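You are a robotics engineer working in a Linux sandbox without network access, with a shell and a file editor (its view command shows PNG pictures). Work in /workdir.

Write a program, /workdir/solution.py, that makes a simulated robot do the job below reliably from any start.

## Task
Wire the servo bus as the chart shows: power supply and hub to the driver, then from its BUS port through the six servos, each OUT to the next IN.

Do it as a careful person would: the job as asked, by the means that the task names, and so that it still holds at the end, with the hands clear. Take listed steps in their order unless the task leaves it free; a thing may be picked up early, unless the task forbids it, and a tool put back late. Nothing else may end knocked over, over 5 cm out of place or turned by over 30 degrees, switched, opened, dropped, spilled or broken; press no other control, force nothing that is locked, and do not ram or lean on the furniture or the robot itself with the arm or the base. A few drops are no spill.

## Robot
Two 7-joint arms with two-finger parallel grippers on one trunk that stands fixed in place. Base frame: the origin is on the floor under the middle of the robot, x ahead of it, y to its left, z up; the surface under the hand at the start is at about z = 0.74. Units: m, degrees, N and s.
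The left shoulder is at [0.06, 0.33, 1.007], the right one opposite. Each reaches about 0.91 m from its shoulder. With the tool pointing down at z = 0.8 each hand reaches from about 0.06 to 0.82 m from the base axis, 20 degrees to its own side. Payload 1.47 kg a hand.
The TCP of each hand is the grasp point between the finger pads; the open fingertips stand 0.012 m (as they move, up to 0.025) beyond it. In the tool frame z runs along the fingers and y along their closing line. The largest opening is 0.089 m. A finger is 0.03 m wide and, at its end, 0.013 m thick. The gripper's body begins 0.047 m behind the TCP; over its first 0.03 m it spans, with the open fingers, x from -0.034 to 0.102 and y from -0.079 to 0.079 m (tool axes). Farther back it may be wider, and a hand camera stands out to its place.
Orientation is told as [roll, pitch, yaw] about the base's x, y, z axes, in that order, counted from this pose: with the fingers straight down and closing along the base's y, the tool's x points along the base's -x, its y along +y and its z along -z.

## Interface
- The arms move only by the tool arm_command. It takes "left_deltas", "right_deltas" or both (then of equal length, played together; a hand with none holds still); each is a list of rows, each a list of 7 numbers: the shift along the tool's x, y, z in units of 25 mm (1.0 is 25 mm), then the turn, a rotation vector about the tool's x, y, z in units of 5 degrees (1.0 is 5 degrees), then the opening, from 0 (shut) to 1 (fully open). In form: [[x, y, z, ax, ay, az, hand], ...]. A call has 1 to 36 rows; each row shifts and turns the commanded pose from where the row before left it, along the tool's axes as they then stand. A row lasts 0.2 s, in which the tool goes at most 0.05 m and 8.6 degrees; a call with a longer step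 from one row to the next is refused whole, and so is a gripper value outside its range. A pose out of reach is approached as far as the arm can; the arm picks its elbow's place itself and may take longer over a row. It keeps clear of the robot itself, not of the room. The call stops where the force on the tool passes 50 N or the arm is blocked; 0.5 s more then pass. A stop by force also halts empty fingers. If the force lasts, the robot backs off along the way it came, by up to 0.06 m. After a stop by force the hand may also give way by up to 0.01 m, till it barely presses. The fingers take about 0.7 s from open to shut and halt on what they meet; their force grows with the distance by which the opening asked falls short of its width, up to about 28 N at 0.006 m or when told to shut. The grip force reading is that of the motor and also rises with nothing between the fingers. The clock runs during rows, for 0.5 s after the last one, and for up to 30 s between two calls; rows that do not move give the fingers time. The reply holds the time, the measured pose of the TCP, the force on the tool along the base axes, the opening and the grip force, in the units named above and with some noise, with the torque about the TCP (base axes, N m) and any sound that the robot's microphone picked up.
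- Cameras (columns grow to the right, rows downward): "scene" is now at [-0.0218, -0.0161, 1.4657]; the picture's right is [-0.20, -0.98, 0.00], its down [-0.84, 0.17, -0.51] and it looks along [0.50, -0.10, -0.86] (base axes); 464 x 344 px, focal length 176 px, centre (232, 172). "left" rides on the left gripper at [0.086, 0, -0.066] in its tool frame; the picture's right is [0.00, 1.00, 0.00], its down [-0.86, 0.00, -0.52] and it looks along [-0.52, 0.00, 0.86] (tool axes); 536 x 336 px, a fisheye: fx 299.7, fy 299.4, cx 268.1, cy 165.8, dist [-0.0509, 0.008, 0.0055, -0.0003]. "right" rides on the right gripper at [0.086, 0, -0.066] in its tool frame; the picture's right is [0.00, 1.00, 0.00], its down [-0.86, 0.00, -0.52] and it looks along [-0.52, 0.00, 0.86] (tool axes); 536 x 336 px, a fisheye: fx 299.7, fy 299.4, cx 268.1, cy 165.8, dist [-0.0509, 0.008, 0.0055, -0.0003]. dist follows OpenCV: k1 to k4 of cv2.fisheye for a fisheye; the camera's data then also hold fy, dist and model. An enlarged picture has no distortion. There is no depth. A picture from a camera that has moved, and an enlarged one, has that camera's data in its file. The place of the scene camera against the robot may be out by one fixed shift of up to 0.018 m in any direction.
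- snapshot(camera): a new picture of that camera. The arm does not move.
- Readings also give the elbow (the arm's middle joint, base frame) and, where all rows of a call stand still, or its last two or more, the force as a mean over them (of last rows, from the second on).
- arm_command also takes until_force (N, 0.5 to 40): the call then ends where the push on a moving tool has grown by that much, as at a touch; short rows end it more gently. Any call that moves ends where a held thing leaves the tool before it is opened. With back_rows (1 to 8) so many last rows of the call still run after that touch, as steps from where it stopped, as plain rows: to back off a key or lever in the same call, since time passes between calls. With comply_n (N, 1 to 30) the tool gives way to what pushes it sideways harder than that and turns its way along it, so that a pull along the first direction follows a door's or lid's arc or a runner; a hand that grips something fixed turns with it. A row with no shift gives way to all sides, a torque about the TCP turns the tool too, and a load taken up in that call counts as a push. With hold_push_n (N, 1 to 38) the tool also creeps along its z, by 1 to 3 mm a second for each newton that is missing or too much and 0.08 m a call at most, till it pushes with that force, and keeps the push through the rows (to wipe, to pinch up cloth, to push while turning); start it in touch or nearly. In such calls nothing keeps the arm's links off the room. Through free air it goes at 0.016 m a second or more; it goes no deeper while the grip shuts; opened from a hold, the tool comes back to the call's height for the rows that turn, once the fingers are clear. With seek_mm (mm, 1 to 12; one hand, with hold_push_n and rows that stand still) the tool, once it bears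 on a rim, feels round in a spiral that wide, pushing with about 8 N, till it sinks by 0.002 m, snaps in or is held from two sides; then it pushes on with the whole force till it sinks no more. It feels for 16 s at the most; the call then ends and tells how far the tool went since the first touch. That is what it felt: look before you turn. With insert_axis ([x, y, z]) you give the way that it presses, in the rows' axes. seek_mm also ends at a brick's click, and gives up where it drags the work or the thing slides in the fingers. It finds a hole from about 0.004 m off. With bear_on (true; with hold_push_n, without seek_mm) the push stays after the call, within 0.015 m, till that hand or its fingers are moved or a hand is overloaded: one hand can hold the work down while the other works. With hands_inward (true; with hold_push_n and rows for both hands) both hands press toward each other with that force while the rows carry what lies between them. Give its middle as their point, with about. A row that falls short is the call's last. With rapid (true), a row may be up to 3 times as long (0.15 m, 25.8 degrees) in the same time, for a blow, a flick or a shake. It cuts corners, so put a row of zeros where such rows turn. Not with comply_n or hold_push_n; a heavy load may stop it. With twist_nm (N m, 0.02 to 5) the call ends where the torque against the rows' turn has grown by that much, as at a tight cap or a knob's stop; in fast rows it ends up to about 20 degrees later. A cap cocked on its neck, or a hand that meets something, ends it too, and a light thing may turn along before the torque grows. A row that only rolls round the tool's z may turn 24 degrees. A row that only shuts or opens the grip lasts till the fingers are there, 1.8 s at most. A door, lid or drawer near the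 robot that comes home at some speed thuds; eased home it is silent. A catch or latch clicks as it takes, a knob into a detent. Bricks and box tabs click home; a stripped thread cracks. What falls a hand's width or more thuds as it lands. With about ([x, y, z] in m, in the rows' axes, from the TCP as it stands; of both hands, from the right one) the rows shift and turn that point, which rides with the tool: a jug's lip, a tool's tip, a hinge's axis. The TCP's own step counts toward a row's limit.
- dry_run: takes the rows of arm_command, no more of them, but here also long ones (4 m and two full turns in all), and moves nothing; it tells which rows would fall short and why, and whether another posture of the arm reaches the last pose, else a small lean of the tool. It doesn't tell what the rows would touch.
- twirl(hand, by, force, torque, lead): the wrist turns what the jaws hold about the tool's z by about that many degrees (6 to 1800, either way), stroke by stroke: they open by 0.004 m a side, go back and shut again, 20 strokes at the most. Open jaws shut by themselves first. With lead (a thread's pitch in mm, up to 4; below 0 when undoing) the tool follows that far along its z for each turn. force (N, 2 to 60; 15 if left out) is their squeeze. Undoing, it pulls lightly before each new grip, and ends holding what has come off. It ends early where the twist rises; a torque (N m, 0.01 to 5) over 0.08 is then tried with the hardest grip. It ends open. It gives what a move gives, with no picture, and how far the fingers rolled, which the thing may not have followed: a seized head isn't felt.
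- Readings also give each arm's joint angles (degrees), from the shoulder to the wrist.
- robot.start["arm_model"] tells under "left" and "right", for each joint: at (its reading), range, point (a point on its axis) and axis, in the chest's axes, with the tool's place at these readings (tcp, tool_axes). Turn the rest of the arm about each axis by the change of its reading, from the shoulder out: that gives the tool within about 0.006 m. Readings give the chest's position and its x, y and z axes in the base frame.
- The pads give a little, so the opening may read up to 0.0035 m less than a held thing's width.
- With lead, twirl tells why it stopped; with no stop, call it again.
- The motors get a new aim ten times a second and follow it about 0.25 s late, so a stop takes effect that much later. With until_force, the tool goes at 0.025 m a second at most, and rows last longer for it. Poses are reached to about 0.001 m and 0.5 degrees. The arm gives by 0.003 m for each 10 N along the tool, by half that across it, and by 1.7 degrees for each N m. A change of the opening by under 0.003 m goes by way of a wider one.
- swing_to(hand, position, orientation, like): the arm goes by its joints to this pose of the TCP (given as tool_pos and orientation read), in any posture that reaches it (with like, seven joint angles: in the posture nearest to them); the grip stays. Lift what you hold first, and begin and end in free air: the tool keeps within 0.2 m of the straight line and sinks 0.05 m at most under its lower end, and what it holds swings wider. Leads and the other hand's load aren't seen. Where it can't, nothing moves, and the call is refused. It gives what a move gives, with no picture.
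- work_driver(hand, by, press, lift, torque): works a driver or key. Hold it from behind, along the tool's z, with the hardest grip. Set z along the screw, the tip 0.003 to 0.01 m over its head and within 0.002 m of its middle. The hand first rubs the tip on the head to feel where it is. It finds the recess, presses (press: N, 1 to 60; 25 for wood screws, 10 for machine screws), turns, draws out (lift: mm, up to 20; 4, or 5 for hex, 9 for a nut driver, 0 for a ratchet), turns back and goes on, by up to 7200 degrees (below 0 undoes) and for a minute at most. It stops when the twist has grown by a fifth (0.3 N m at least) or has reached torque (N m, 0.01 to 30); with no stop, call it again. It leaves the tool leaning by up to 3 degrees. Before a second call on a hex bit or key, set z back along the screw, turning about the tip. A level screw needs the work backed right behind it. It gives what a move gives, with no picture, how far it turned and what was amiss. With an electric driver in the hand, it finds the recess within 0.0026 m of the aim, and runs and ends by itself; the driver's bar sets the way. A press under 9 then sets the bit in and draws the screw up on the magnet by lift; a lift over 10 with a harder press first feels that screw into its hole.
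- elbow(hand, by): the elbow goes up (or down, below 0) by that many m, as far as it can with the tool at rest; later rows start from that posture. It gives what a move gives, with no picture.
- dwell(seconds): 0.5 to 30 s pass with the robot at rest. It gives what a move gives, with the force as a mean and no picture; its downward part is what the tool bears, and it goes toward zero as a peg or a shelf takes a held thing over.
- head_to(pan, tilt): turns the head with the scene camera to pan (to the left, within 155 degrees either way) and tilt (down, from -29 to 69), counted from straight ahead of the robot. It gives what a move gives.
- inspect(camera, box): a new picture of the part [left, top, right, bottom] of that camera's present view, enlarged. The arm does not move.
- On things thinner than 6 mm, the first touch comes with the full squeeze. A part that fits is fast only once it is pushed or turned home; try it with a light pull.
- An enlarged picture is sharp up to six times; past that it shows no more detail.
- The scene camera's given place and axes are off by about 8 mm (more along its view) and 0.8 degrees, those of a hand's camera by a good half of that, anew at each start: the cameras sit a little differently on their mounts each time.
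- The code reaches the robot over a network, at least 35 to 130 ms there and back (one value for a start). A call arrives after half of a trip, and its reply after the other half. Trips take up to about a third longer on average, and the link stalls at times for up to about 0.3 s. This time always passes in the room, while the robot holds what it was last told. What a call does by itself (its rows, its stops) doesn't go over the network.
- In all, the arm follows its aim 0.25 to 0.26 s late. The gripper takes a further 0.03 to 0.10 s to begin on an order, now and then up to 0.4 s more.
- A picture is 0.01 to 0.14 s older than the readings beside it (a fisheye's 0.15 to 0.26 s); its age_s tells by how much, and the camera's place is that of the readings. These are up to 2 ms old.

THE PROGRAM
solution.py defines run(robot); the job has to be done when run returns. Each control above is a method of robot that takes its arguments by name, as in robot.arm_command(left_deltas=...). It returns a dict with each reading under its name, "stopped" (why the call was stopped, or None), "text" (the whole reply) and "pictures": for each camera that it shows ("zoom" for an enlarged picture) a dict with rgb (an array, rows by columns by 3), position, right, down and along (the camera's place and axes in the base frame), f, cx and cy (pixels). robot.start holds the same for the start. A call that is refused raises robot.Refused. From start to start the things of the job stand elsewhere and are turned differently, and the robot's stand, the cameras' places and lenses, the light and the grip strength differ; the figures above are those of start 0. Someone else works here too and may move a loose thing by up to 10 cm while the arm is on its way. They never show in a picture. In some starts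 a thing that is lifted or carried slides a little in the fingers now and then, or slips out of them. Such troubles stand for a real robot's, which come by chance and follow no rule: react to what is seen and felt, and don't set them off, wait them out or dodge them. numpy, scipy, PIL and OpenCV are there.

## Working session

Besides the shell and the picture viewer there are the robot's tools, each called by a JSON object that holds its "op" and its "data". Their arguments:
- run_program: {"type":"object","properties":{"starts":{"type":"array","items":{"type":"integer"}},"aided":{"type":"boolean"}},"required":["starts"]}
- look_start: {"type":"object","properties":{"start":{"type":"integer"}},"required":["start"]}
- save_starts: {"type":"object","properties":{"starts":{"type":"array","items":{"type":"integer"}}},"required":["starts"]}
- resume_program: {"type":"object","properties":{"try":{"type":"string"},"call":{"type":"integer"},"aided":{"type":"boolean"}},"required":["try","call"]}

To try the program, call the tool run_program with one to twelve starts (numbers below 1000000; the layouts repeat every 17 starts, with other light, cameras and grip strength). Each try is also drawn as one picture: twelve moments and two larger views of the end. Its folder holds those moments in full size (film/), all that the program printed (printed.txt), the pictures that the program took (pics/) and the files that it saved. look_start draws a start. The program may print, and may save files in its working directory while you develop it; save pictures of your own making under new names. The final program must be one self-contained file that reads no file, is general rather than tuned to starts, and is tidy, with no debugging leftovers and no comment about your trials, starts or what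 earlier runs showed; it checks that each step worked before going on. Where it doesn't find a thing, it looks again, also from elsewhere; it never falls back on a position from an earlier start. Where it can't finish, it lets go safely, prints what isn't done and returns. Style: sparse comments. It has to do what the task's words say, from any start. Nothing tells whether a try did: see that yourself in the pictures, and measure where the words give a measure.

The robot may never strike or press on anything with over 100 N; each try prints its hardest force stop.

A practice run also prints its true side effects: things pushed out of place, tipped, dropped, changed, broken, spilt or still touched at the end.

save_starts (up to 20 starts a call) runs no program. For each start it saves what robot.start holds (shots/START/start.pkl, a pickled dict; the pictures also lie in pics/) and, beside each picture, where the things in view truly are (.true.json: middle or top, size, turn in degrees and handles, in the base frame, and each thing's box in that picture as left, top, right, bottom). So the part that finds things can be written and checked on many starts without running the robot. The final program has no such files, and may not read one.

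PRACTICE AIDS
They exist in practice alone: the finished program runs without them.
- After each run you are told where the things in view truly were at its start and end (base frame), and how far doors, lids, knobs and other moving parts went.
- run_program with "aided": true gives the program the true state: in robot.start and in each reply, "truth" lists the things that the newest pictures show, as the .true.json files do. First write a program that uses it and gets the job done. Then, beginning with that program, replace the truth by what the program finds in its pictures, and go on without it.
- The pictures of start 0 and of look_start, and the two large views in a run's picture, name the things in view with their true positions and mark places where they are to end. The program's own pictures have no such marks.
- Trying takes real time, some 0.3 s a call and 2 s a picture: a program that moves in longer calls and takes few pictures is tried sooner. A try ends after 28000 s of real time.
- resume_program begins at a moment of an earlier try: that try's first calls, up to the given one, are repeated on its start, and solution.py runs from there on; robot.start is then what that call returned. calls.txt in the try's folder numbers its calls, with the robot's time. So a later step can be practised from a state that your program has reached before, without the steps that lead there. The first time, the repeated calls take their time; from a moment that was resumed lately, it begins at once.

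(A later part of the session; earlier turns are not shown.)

```bash
cd /workdir && cat > lg.sh <<'EOF'
#!/bin/bash
# lg.sh run from to : compact log
sed -E 's/\/p[0-9]+ [0-9]+s//; s/ open 0\.0*/ o/; s/ +$//' runs/$1/printed.txt | awk -v a=${2:-0} -v b=${3:-99999} '{n=substr($1,2)+0; if ($1 !~ /^#/ || (n>=a && n<=b)) print}' | cut -c1-${4:-170}
EOF
chmod +x lg.sh; ./lg.sh 010_start0 | grep -v " rim [a-z]" | awk '!/rail/ || NR%3==0' | tail -n +8; ls runs/010_start0
```

```text
#16 left at [0.4612 0.0982 0.8565] [0.2 -8.1 30.3] off [-0.6 -0.7 0.8] F [0.17 -0.11 0.05] o888
#17 rail [524.1 134.9 775] yaw -0.008497 mounts [3.72 -0.7795 -5.286 7.947 3.026 -0.7524 3.503e-20 5.323e-20 -1.189e-19 -2.559e-21 -2.272e-20 8.378e-21] slack [] misfit 0
#19 left at [0.4575 0.1335 0.7927] [-0.2 -19.7 0.1] off [-1.2 -1.4 -1.1] F [-0.06 -0.02 -0.28] o888
#22 left at [0.4099 0.241 0.9828] [-0.1 16.1 -0.3] off [1.5 0.8 0.1] F [0.05 0.19 0.63] o888
#25 left at [0.3203 0.2228 0.7767] [0.1 0.2 0] off [0.2 0.9 -1.2] F [0.15 -0.17 -0.36] o144
#26 left at [0.3202 0.223 0.7652] [0.1 0.2 0] off [0 0.8 7.7] F [-0.4 -0.2 1.2] o144 stopped in row 15 (left hand): the force on the tool changed by as much as was asked;
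#26 table 0.7403 0.7409
#27 left at [0.3587 0.4013 1.103] [-0.1 -0.2 10.1] off [-1.3 1.3 3.4] F [0.51 0.47 0.64] o144
#29 right at [0.4164 -0.1571 0.8387] [0.3 -20 0.1] off [1.3 3.9 -2.7] F [0.3 0.29 -0.21] o886
#32 right at [0.4297 -0.1152 0.8006] [0.4 -35 -24.9] off [-1.2 2.2 0.4] F [0.27 -0.27 0.2] o886
#33 rail [524.1 135 774.8] yaw -0.1323 mounts [3.28 -1.729 -5.778 3.763 6.859 -2.653 -6.775 3.856 10.07 4.005 -5.312 2.612] slack [0.01093] misfit 0.7613
#35 right at [0.429 -0.1947 0.8081] [-0.1 -30 20.2] off [0.2 0.7 -0.9] F [0.08 -0.02 -0.1] o886
#38 right at [0.4665 -0.1762 0.8615] [-0.1 -2.9 15.1] off [0.8 0.3 -0.2] F [0 0.06 0.28] o886
#41 right at [0.4594 -0.125 0.8551] [0.1 -7.9 -29.9] off [-1.6 0.1 -0.4] F [-0.02 0.01 0.01] o886
#42 rail [524.1 134.9 774.7] yaw -0.144 mounts [3.321 -1.766 -5.685 3.717 6.804 -2.543 -6.923 3.763 10.07 5.255 -4.281 3.674] slack [-0.3759] misfit 0.7125
#44 right at [0.4563 -0.1608 0.7954] [0 -19.7 -0.2] off [-1.7 0.7 2] F [-0.06 0.03 -0.13] o886
#46 right at [0.361 -0.403 1.1] [-0.1 0 10.2] off [1 -3 0] F [-0.43 -0.22 0.46] o886
#48 left at [0.4094 0.2461 0.9824] [0 15.8 0.2] off [1 -1.6 0.2] F [0.47 -0.34 -0.12] o885
#49 pair [457.1 233.4] -16 [472.1 278.4] -18 cost 13.36 len 276 margin 14.64
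#49 === plug [472.1 278.4 746.8] -18 -> supply OUT
#51 left at [0.468 0.2798 0.8403] [0.3 0 -18.2] off [2.6 -0.8 -0] F [0.33 -0.06 -0.83] o261
#52 close [473.1 278.6 746.8] -18 0.8622 fit [0.6974 0.1597 -0.7758] [2.362 3.413 0.873] 0.7312
#52 crowding [2.159 2.159 2.159]
#53 left at [0.4685 0.2815 0.806] [-0.2 0 -17.2] off [1.4 0.7 -1.3] F [0.1 0.4 -0.1] o231
#54 left at [0.4669 0.2806 0.766] [-0.2 -0.1 -17.2] off [-0.2 -0.2 -1.3] F [-0.3 0.1 -0.2] o231
#55 left grip 0 -> 12.9 27.8 F [0 -0.19 -0.04]
#56 left at [0.4835 0.3199 0.7955] [-0.1 -3.7 0.2] off [-1.8 -0 0.9] F [0.08 0.06 -0.3] o129
#57 hold [-6.989 7.486e-15 20.37] -> [-7.995 0.08689 20.28] tilt -0.206 -1.437 0.7812
#57 rim [-0 -0.1632 0.1177] 0.7892
#58 left at [0.491 0.3194 0.7941] [0.2 -2.4 0.2] off [-0.4 -0.4 -0.3] F [-0.3 0.1 0] o129
#59 heard: snap
#59 left at [0.5063 0.3197 0.7936] [0.2 -1.1 0.2] off [-6 0 -0.7] F [-14.53 -0.67 2.29] o129 stopped in row 13 (left hand): the force on the tool changed by as much as wa
#59 pushed [11.15 0.09934 -1.725] of 10
#60 left at [0.5062 0.3197 0.7935] [0.1 -1.4 0.1] off [2.1 0.1 -0.8] F [4.1 -0.7 -0.6] o129
#61 left grip 16.9 -> 16.7 0 F [-0.02 0.17 0.27]
#62 left at [0.5033 0.3203 0.823] [0.1 -1.5 0.1] off [0.2 0.7 -1.3] F [0.1 -0.3 -0.2] o167
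#64 left at [0.4111 0.248 0.9821] [0.1 16 0.1] off [2.7 0.3 -0.1] F [-0.54 -0.16 0.22] o886
#65 pair supply OUT 0 [459.1 234.4] -28 cost 6.925 len 292 margin 21.08
#65 === plug [459.1 234.4 746.8] -28 -> driver DC
#67 left at [0.4531 0.237 0.8384] [0.1 0.1 -28] off [0.2 -0.7 -1.9] F [0.39 -0.04 -0.58] o256
#68 close [460.5 233.8 746.8] -28 0.8179 fit [0.8742 -0.1826 -1.132] [1.453 3.437 0.4889] 0.7428
#68 crowding [0.2805 0.2805 0.2805]
#69 left at [0.456 0.2365 0.8063] [0.1 0.1 -27.5] off [0.9 -0.4 -1] F [1 0.4 1.5] o225
#70 left at [0.4535 0.2373 0.7691] [0.1 0.1 -27.5] off [-1.6 0.4 1.8] F [0.1 0.15 -0.15] o225
#71 left grip 0 -> 13.2 27.9 F [0.22 0.04 -0.04]
#72 left at [0.4826 0.1749 0.7961] [-0.3 -3.4 -0.1] off [-0.4 -0 -1.4] F [0.25 -0.05 -0.34] o132
#73 hold [-8.778 -4.186e-15 23.4] -> [-10 -0.04688 23.09] tilt -0.06974 -2.321 0.7816
#73 rim [-0 -0.2439 0.3769] 0.7427
#74 left at [0.4877 0.1748 0.7976] [-0.2 -1.1 -0.2] off [-1.2 0 -0.8] F [-0.4 0.2 -0.1] o132
#75 heard: snap
#75 left at [0.5047 0.1746 0.7966] [0.1 0 0.2] off [-4.8 -0.2 -1.6] F [-9.58 2.68 -2.09] o13
#75 pushed [11.54 -0.01013 -1.917] of 10
#76 left at [0.5046 0.1746 0.7965] [0 -0.2 0.2] off [-3.5 -0.6 -1] F [-8.3 2.3 -1.1] o13
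#77 left grip 17 -> 16.6 0 F [0.04 -0.04 0.16]
#78 left at [0.5073 0.1754 0.8289] [-0.2 -1.2 0.2] off [0.2 0.2 1.4] F [0.3 -0.2 0.1] o166
#80 left at [0.4082 0.1862 0.9818] [0.3 16 0.3] off [-0.2 -1.5 -0.4] F [-0.51 0.15 0.26] o886
#81 pair [493.1 184.4] -2 [493.1 136.4] -2 cost 5.449 len 284 margin 22.55
#81 === plug [493.1 184.4 746.3] -2 -> hub USB
#83 left at [0.4865 0.1826 0.8409] [-0.1 -0.2 -2] off [0.4 -2.1 0.6] F [0.27 0.09 -0.55] o257
#84 close [494.5 185 746.3] -2 0.9329 fit [0.361 0.2597 -0.9094] [1.204 2.568 1.628] 0.8165
#84 crowding [69.27 69.27 69.27]
#85 left at [0.4868 0.1844 0.8114] [-0.1 0.3 -0.2] off [-1 -0.9 1.3] F [0.3 -0.8 -0.6] o223
#86 left at [0.487 0.1845 0.8023] [-0.2 0.3 -0.3] off [-0.8 -0.8 32.2] F [-1.6 -0.5 1.6] o228 stopped in row 4 (left hand): the force on the tool changed by as much as wa
#86 FAIL take
#88 left at [0.4095 0.1878 0.982] [0.4 15.7 0.2] off [1.1 0.1 -0.2] F [-0.13 0.03 0.31] o889
#89 pair [493.1 184.4] -2 [493.1 136.4] -2 cost 5.353 len 284 margin 22.65
#89 === plug [493.1 184.4 746.3] -2 -> hub USB
#91 left at [0.486 0.1849 0.8413] [0.2 -0.1 -2.1] off [-0.1 0.2 1] F [0.27 -0.14 -0.66] o257
#92 close [494.5 185 746.3] -2 0.9398 fit [0.454 0.02842 -0.7371] [-0.4294 2.97 1.322] 0.8252
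#92 crowding [61.69 61.69 61.69]
#93 left at [0.4874 0.1848 0.8108] [0.2 -0.1 -0.8] off [-0.5 -0.3 0.7] F [-0.6 -0.4 0.2] o231
#94 left at [0.4881 0.1844 0.8005] [0.1 -0.2 -0.8] off [0.2 -0.7 30.4] F [-0.6 0.8 2.2] o231 stopped in row 5 (left hand): the force on the tool changed by as much as was
#94 FAIL take
#96 left at [0.4105 0.1897 0.9818] [0.1 16 0.4] off [2.1 2 -0.4] F [-0.36 -0.16 0.71] o889
#97 pair [493.1 184.4] -2 [493.1 136.4] -2 cost 5.011 len 284 margin 22.99
#97 === plug [493.1 184.4 746.3] -2 -> hub USB
#99 left at [0.4836 0.1853 0.8378] [0 0 -1.8] off [-2.5 0.6 -2.5] F [0.48 -0.14 -0.48] o256
#100 close [494.9 185 746.3] -2 0.9283 fit [0.5991 0.1306 -1.185] [0.2691 2.626 1.32] 0.8166
#100 crowding [57.73 57.73 57.73]
#101 left at [0.4874 0.1848 0.8093] [0 0 -1] off [-1.1 -0.4 -0.8] F [0.5 0 0.1] o229
#102 left at [0.4873 0.1848 0.7996] [-0.1 0 -1] off [-1.2 -0.4 29.5] F [-1 -0.1 2.1] o229 stopped in row 4 (left hand): the force on the tool changed by as much as was as
#102 FAIL take
#104 left at [0.4103 0.1896 0.9815] [0.1 16 0.4] off [1.9 1.9 -0.7] F [-0.37 0.08 0.17] o886
#105 pair [493.1 184.4] -2 [493.1 136.4] -2 cost 5.201 len 284 margin 22.8
#105 === plug [493.1 184.4 746.3] -2 -> hub USB
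#107 left at [0.4846 0.1876 0.8423] [0 0.1 -1.9] off [-1.5 2.9 2] F [0.27 -0.23 -0.56] o267
#108 close [494.5 185.4 746.3] -2 0.9319 fit [0.5804 -0.1198 -0.7492] [-0.6324 2.994 1.41] 0.8311
#108 crowding [60.87 60.87 60.87]
#109 left at [0.4868 0.1872 0.8107] [0 0.1 -0.6] off [-1.2 1.8 0.6] F [0 0 0.1] o235
#110 left at [0.4877 0.1844 0.7987] [-0.1 0 -0.6] off [-0.3 -1 28.6] F [-2 -1.2 2.4] o235 stopped in row 5 (left hand): the force on the tool changed by as much as was as
#110 FAIL take
#112 left at [0.4088 0.1885 0.9821] [0 16.1 0] off [0.4 0.8 -0.1] F [-0.28 0.15 0.51] o887
#113 pair [493.1 184.4] -2 [492.1 136.4] -2 cost 5.824 len 284 margin 22.18
#113 === plug [493.1 184.4 746.3] -2 -> hub USB
#115 left at [0.4868 0.186 0.8381] [-0.1 0.2 -1.7] off [0.7 1.3 -2.2] F [0.3 -0.28 -0.26] o256
#116 close [494.5 185 746.3] -2 0.9257 fit [0.5957 0.1185 -1.064] [0.9179 2.607 1.507] 0.8196
#116 crowding [57.57 57.57 57.57]
#117 left at [0.4884 0.1865 0.8089] [-0.1 -0.1 -0.5] off [0.3 1.3 -1.2] F [-0.1 -0.3 0.1] o227
#118 left at [0.4885 0.1843 0.7986] [-0.2 -0.2 -0.6] off [0.4 -0.9 28.5] F [-1.9 -1 3.7] o227 stopped in row 5 (left hand): the force on the tool changed by as much as wa
#118 FAIL take
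#120 left at [0.4072 0.1865 0.9822] [0.1 16.1 0.1] off [-1.2 -1.2 0] F [-0.13 0.17 0.52] o887
#121 pair [494.1 184.4] -2 [493.1 136.4] -2 cost 5.213 len 288 margin 22.79
#121 === plug [494.1 184.4 746.3] -2 -> hub USB
#123 left at [0.4864 0.184 0.8406] [0.3 0.2 -1.8] off [-0.7 -0.7 0.3] F [0.23 0.16 -0.44] o264
#124 close [495.1 185.4 746.3] -2 0.8756 fit [0.0212 0.0693 -0.9049] [0.8955 3.103 1.54] 0.7803
#124 crowding [36.69 36.69 36.69]
#125 left at [0.4874 0.1836 0.8121] [0.3 0.2 -0.3] off [-0.7 -1.9 2] F [-1.1 -0.4 0.5] o225
#126 left at [0.4881 0.1841 0.7986] [0 0.1 -0.4] off [0 -1.4 28.5] F [0 -1.6 2.3] o228 stopped in row 5 (left hand): the force on the tool changed by as much as was asked
#126 FAIL take
#128 left at [0.4061 0.1936 0.9812] [-0.2 15.8 -0.1] off [-2.3 5.9 -1] F [-0.35 -0.11 0.41] o886
#129 pair [492.1 137.4] -2 [494.1 185.4] 0 cost 5.519 len 284 margin 22.48
#129 === plug [494.1 185.4 746.3] 0 -> hub USB
#131 left at [0.4896 0.1854 0.8396] [0.1 0 0.1] off [2.5 -0 -0.7] F [0.23 0.25 -0.52] o267
#132 close [495.5 185.6 746.3] 0 0.7953 fit [-0.1475 -0.3132 -1.016] [0.9349 3.209 -0.333] 0.7525
#132 crowding [29.22 29.22 29.22]
#133 left at [0.4892 0.1871 0.8101] [0.1 0 -0.5] off [0.9 1.8 -0] F [-0.1 0 -0.1] o231
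#134 left at [0.4901 0.1845 0.7992] [-0.1 -0.2 -0.5] off [1.8 -0.8 29.1] F [0.7 -1.6 2] o235 stopped in row 4 (left hand): the force on the tool changed by as much as was
#134 FAIL take
#136 left at [0.4068 0.1873 0.9823] [0.1 16.2 0] off [-1.6 -0.4 0.1] F [-0.45 -0.1 0.32] o887
#137 pair [493.1 136.4] -2 [495.1 184.4] -2 cost 4.807 len 288 margin 23.19
#137 === plug [495.1 184.4 746.3] -2 -> hub USB
#139 left at [0.4885 0.1859 0.8391] [0.2 0 -1.7] off [0.4 1.2 -1.2] F [0.16 0.02 -0.4] o255
#140 close [495.3 185.4 746.3] -2 0.7763 fit [-0.1612 -0.1624 -1.259] [-1.116 3.127 1.197] 0.7566
#140 crowding [27.14 27.14 27.14]
#141 left at [0.4884 0.1866 0.8088] [0.1 -0.1 -0.7] off [0.3 1.2 -1.3] F [0.7 0.1 0.8] o222
#142 left at [0.4873 0.1856 0.798] [0 -0.1 -0.8] off [-0.8 0.2 27.9] F [-1.2 -2.1 1.8] o228 stopped in row 5 (left hand): the force on the tool changed by as much as was 
#142 FAIL take
Stopped: hub USB to driver USB could not be plugged in.
#143 left at [0.361 0.3995 1.102] [0 0 9.9] off [1 -0.5 2] F [-0.39 0.01 0.63] o224
#144 right at [0.3602 -0.4026 1.1] [-0.2 -0.1 -9.7] off [0.2 -2.6 0] F [-0.1 0.28 -0.11] o886
Not wired: hub USB to driver USB.
Not wired: driver BUS to servo 1 IN.
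Not wired: servo 1 OUT to servo 2 IN.
Not wired: servo 2 OUT to servo 3 IN.
Not wired: servo 3 OUT to servo 4 IN.
Not wired: servo 4 OUT to servo 5 IN.
Not wired: servo 5 OUT to servo 6 IN.

calls.txt
d0049_board.jpg
d0052_fit.jpg
d0057_fit.jpg
d0065_board.jpg
d0068_fit.jpg
d0073_fit.jpg
d0081_board.jpg
d0084_fit.jpg
d0089_board.jpg
d0092_fit.jpg
d0097_board.jpg
d0100_fit.jpg
d0105_board.jpg
d0108_fit.jpg
d0113_board.jpg
d0116_fit.jpg
d0121_board.jpg
d0124_fit.jpg
d0129_board.jpg
d0132_fit.jpg
d0137_board.jpg
d0140_fit.jpg
film
film.png
log.pkl
pics
printed.txt
solution.py
```

```bash
cd /workdir && ls && cat mk.sh build.sh lg.sh && cat src/a_base.py
```

```text
build.sh
geo1.py
geo2.py
geo3.py
geo4.py
geo5.py
geo6.py
kin0.py
lg.sh
lib0.py
mk.sh
mont.py
ortho0.py
pics
rp.py
runs
shots
showlog.py
solution.py
src
start0
t1.py
t2.py
t3.py
t4.py
t5.py
t6.py
t7.py
t8.py
tmp
viz.py
./build.sh src/a_base.py src/b_rail.py src/c_vision.py src/e_job.py
#!/bin/bash
# usage: build.sh parts...   (dev build)
cd /workdir; cat "$@" src/dev.py > solution.py; python3 -c "import ast;ast.parse(open('solution.py').read())"
#!/bin/bash
# lg.sh run from to : compact log
sed -E 's/\/p[0-9]+ [0-9]+s//; s/ open 0\.0*/ o/; s/ +$//' runs/$1/printed.txt | awk -v a=${2:-0} -v b=${3:-99999} '{n=substr($1,2)+0; if ($1 !~ /^#/ || (n>=a && n<=b)) print}' | cut -c1-${4:-170}
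"""Wires the servo bus: finds the rail, calibrates both hand cameras on its ports, then plugs the leads in one by one."""
import functools
import itertools

import cv2
import numpy as np
from scipy.ndimage import map_coordinates
from scipy.optimize import least_squares
from scipy.spatial.transform import Rotation

HANDS = ("left", "right")
SIDE = {"left": 1.0, "right": -1.0}
DOWN = np.diag([-1.0, 1.0, -1.0])
UP = np.array([0.0, 0.0, 1.0])
AHEAD = np.array([1.0, 0.0, 0.0])
FULL_OPEN = 0.089
FINGER_REACH = 0.025
TABLE_GUESS = 0.74
PORT_HEIGHT = 0.0342
FULL_STRETCH = 0.628
# Two postures with the last joint wound either way: for turning the hand outward, and inward.
POSTURES = {1: [30, 0, -15, 115, 0, 70, -150], -1: [-70, -50, 60, 120, 45, 80, 140]}

# Name, kind and offset along the rail from the driver's USB port.
PORTS = {"supply OUT": ("power", 0.185), "hub USB": ("usb", 0.105), "driver DC": ("power", 0.040),
         "driver USB": ("usb", 0.0), "driver BUS": ("servo", -0.040)}
for _k in range(6):
    PORTS[f"servo {_k + 1} IN"] = ("servo", -0.106 - 0.088 * _k)
    PORTS[f"servo {_k + 1} OUT"] = ("servo", -0.134 - 0.088 * _k)
LINKS = [("supply OUT", "driver DC"), ("hub USB", "driver USB"), ("driver BUS", "servo 1 IN")]
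LINKS += [(f"servo {k} OUT", f"servo {k + 1} IN") for k in range(1, 6)]
RIMS = {"power": (0.0072, 0.0072), "usb": (0.0140, 0.0063), "servo": (0.0115, 0.0062)}
# Front (from the devices' faces) and height of the devices, their name plates and the chart.
RAIL_PROFILE = [(0.0, 0.061), (0.025, 0.101), (0.075, 0.27)]

# Plug bodies: width, height, edge radius. Noses: length, width, height, edge radius.
BODIES = {"power": (0.013, 0.013, 0.002), "usb": (0.016, 0.012, 0.001), "servo": (0.013, 0.012, 0.001)}
NOSES = {"power": (0.010, 0.0055, 0.0055, 0.00275), "usb": (0.009, 0.012, 0.0045, 0.0003), "servo": (0.007, 0.0098, 0.0042, 0.0003)}
BODY_LENGTH = 0.022
TAIL = 0.019
CABLES = {"power": 0.280, "usb": 0.286, "servo": 0.212}


class Trouble(Exception):
    pass


def turn(rotvec):
    return Rotation.from_rotvec(rotvec).as_matrix()


def euler(roll, pitch, yaw):
    return Rotation.from_euler("xyz", [roll, pitch, yaw], degrees=True).as_matrix()


def tool_axes(roll=0.0, pitch=0.0, yaw=0.0):
    return euler(roll, pitch, yaw) @ DOWN


def rotvec_of(R):
    return Rotation.from_matrix(R).as_rotvec()


def angle_of(R):
    return float(np.degrees(np.linalg.norm(rotvec_of(R))))


def unit(v):
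    return v / (np.linalg.norm(v, axis=-1, keepdims=True) + 1e-12)


def wrap(deg):
    return (deg + 180.0) % 360.0 - 180.0


class Picture:
    """A picture with its camera; `mount` corrects the camera's seat in the tool frame."""

    def __init__(self, data, tool=None, mount=None):
        self.data, self.tool, self.rgb = data, tool, data.get("rgb")
        self.f = data["f"]
        self.position = np.array(data["position"], float)
        self.axes = np.array([data["right"], data["down"], data["along"]], float).T
        if mount is not None:
            self.position = self.position + tool @ mount[:3]
            self.axes = turn(tool @ mount[3:]) @ self.axes

    def remounted(self, mount):
        return Picture(self.data, self.tool, mount)

    def project(self, points):
        d = self.data
        x, y, z = np.moveaxis((np.asarray(points) - self.position) @ self.axes, -1, 0)
        if d.get("model") != "fisheye":
            z = np.maximum(z, 1e-4)
            return np.stack([d["cx"] + self.f * x / z, d["cy"] + self.f * y / z], -1)
        r = np.hypot(x, y) + 1e-12
        t = np.arctan2(r, z)
        t = t * np.polyval([*d["dist"][::-1], 1.0], np.minimum(t, 1.3) ** 2) / r
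        return np.stack([d["cx"] + self.f * t * x, d["cy"] + d["fy"] * t * y], -1)

    def rays(self, pixels):
        d, pixels = self.data, np.asarray(pixels, float)
        x, y = (pixels[..., 0] - d["cx"]) / self.f, (pixels[..., 1] - d["cy"]) / d.get("fy", self.f)
        if d.get("model") == "fisheye":
            t = r = np.hypot(x, y) + 1e-12
            for _ in range(5):
                t = r / np.polyval([*d["dist"][::-1], 1.0], t ** 2)
            x, y = x * np.tan(t) / r, y * np.tan(t) / r
        return unit(np.stack([x, y, np.ones_like(x)], -1) @ self.axes.T)

    def at_height(self, pixels, z):
        rays = self.rays(pixels)
        return self.position + rays * ((z - self.position[2]) / np.minimum(rays[..., 2:], -1e-3))

    def inside(self, pixels, margin=0):
        rows, cols = self.rgb.shape[:2]
        u, v = pixels[..., 0], pixels[..., 1]
        return (u >= margin) & (u <= cols - 1 - margin) & (v >= margin) & (v <= rows - 1 - margin)

    def sample(self, points, image=None):
        uv = self.project(points).astype(np.float32)
        image = self.rgb if image is None else image
        return cv2.remap(image, uv[..., 0], uv[..., 1], cv2.INTER_LINEAR, borderMode=cv2.BORDER_REPLICATE), self.inside(uv)


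class Rig:
    """The arms and cameras; keeps track of the commanded poses and of what was heard."""

    def __init__(self, robot):
        self.robot, self.state, self.sounds = robot, robot.start, []
        self.aim = {h: self.pose(h) for h in HANDS}
        self.width = {h: min(self.state[h + "_opening"], FULL_OPEN) for h in HANDS}
        self.mount = {h: np.zeros(6) for h in HANDS}
        self.lens, self.shoulder = {}, {}
        for h in HANDS:
            data = {k: v for k, v in robot.start["pictures"][h].items() if k != "rgb"}
            view, (p, R) = Picture(data), self.pose(h)
            self.lens[h] = (data, R.T @ (view.position - p), R.T @ view.axes)
            self.shoulder[h] = np.add(robot.start["chest position"], robot.start["arm_model"][h]["point"][0])

    def pose(self, hand):
        return np.array(self.state[hand + "_tool_pos"]), tool_axes(*self.state[hand + "_orientation"])

    def force(self, hand):
        return np.array(self.state.get(hand + "_mean force", self.state[hand + "_ft_force"]))

    def opening(self, hand):
        return self.state[hand + "_opening"]

    def call(self, name, **arguments):
        reply = getattr(self.robot, name)(**arguments)
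        self.sounds += [line for line in reply["text"].split("\n") if line.startswith("heard")]
        for line in reply["text"].split("\n"):  #dbg
            if line.startswith("heard"): note(line)  #dbg
        if "left_tool_pos" in reply:
            self.state = reply
        return reply

    def heard(self, sound, since=0):
        return any(sound in line for line in self.sounds[since:])

    def stretch(self, hand, p, R):
        """How far the wrist would be from the shoulder."""
        x, y, z = (p - 0.247 * R[:, 2] - self.shoulder[hand]) @ R
        return float(np.hypot(np.hypot(x, y) - 0.076, z))

    def rows(self, hand, stops, step, spin_step=8.0):
        rows, (p, R) = [], self.aim[hand]
        grip = float(np.clip(self.width[hand] / FULL_OPEN, 0, 1))
        for goal, axes in stops:
            spin = rotvec_of(R.T @ axes)
            n = int(max(1, np.ceil(np.linalg.norm(goal - p) / step - 1e-6), np.ceil(np.degrees(np.linalg.norm(spin)) / spin_step)))
            for _ in range(n):
                rows.append([float(x) for x in (*(R.T @ (goal - p) / n / 0.025), *(np.degrees(spin) / n / 5), grip)])
                R = R @ turn(spin / n)
            p, R = goal, axes
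        return rows

    def reaches(self, hand, stops):
        plans = (self.rows(hand, stops, step, 200 * step) for step in (0.05, 0.1, 0.2, 2.0))
        try:
            reply = self.call("dry_run", **{hand + "_deltas": next(rows for rows in plans if len(rows) <= 36)})
        except self.robot.Refused:
            return False
        if "fall short" in reply["text"]: note("dry", reply["text"][:150])  #dbg
        return "fall short" not in reply["text"]

    def follow(self, paths, step=0.04, settle=2, **options):
        """Moves hands through lists of poses. Returns whether they got there."""
        paths = {h: [(np.array(p, float), R) for p, R in stops] for h, stops in paths.items()}
        plans = {h: self.rows(h, stops, step) for h, stops in paths.items()}
        count = max(map(len, plans.values())) + settle
        for rows in plans.values():
            rows += [[0.0] * 6 + [rows[-1][6]]] * (count - len(rows))
        for k in range(0, count, 36):
            if self.call("arm_command", **{h + "_deltas": r[k:k + 36] for h, r in plans.items()}, **options)["stopped"]:
                break
        arrived = not self.state["stopped"]
        for h, stops in paths.items():
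            (p, R), (goal, axes) = self.pose(h), stops[-1]
            note(h, "at", p, self.state[h + "_orientation"], "off", np.round((p - goal) * 1000, 1), "F", self.force(h), "open", self.opening(h), self.state["stopped"] or "")  #dbg
            if self.state["stopped"] or np.linalg.norm(p - goal) > 0.008 or angle_of(R.T @ axes) > 3:
                self.aim[h], arrived = (p, R), False
            elif np.linalg.norm(self.force(h)) > 2.5:
                self.aim[h] = (goal, axes)
            else:
                self.aim[h] = (goal + 0.3 * (p - goal), axes @ turn(0.3 * rotvec_of(axes.T @ R)))
        return arrived

    def move(self, hand, p, R=None, **options):
        return self.follow({hand: [(p, self.aim[hand][1] if R is None else R)]}, **options)

    def shift(self, hand, by, **options):
        return self.move(hand, self.aim[hand][0] + by, **options)

    def grip(self, hand, width):
        self.width[hand] = width
        self.call("arm_command", **{hand + "_deltas": [[0.0] * 6 + [float(width / FULL_OPEN)]] * 2})
        note(hand, "grip", width * 1000, "->", self.opening(hand) * 1000, self.state[hand + "_grasp_force"], "F", self.force(hand))  #dbg

    def camera(self, hand, pose=None):
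        p, R = pose or self.pose(hand)
        data, seat, axes = self.lens[hand]
        right, down, along = (R @ axes).T
        return Picture(dict(data, position=p + R @ seat, right=right, down=down, along=along), R, self.mount[hand])

    def picture(self, data, camera):
        return Picture(data, self.pose(camera)[1], self.mount[camera]) if camera in HANDS else Picture(data)

    def snapshot(self, camera):
        return self.picture(self.call("snapshot", camera=camera)["pictures"][camera], camera)

    def zoom(self, hand, point, half):
        """An enlarged picture of `half` pixels round a point."""
        rows, cols = self.robot.start["pictures"][hand]["rgb"].shape[:2]
        u, v = self.camera(hand).project(point)
        u, v = int(np.clip(u, half, cols - half)), int(np.clip(v, half, rows - half))
        reply = self.call("inspect", camera=hand, box=[u - half, v - half, u + half, v + half])
        return self.picture(reply["pictures"]["zoom"], hand)

    def fingers(self, hand):
        """Corners of the boxes that the fingers fill now."""
        p, R = self.pose(hand)
        return [p + np.array(list(itertools.product(*box))) @ R.T for box in finger_boxes(self.opening(hand), 0.0015)]


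def finger_boxes(width, margin=0.0):
    h, tip = width / 2, FINGER_REACH - 0.013 * (width / FULL_OPEN) ** 3
    right = [((-0.015, 0.015), (h, h + 0.007), (tip - 0.04, tip)),
             ((-0.010, 0.010), (h, h + 0.014), (tip - 0.045, tip - 0.007)),
             ((-0.014, 0.014), (h, h + 0.022), (tip - 0.072, tip - 0.038)),
             ((-0.010, 0.010), (h, h + 0.033), (tip - 0.068, tip - 0.052))]
    boxes = np.array(right + [(x, (-y[1], -y[0]), z) for x, y, z in right])
    return boxes + [-margin, margin]


@functools.lru_cache(None)
def hand_points(width):
    """Points all over the gripper, in the tool frame."""
    body = [((-0.008, 0.008), (-0.085, 0.085), (-0.085, -0.043)), ((-0.028, 0.028), (-0.053, 0.053), (-0.16, -0.047)),
            ((-0.058, -0.02), (-0.02, 0.02), (-0.12, -0.08)), ((0.03, 0.11), (-0.016, 0.016), (-0.12, -0.062))]
    return np.vstack([list(itertools.product(*(np.linspace(a, b, 2 + int((b - a) / 0.01)) for a, b in box)))
                      for box in [*finger_boxes(width), *body]])
```

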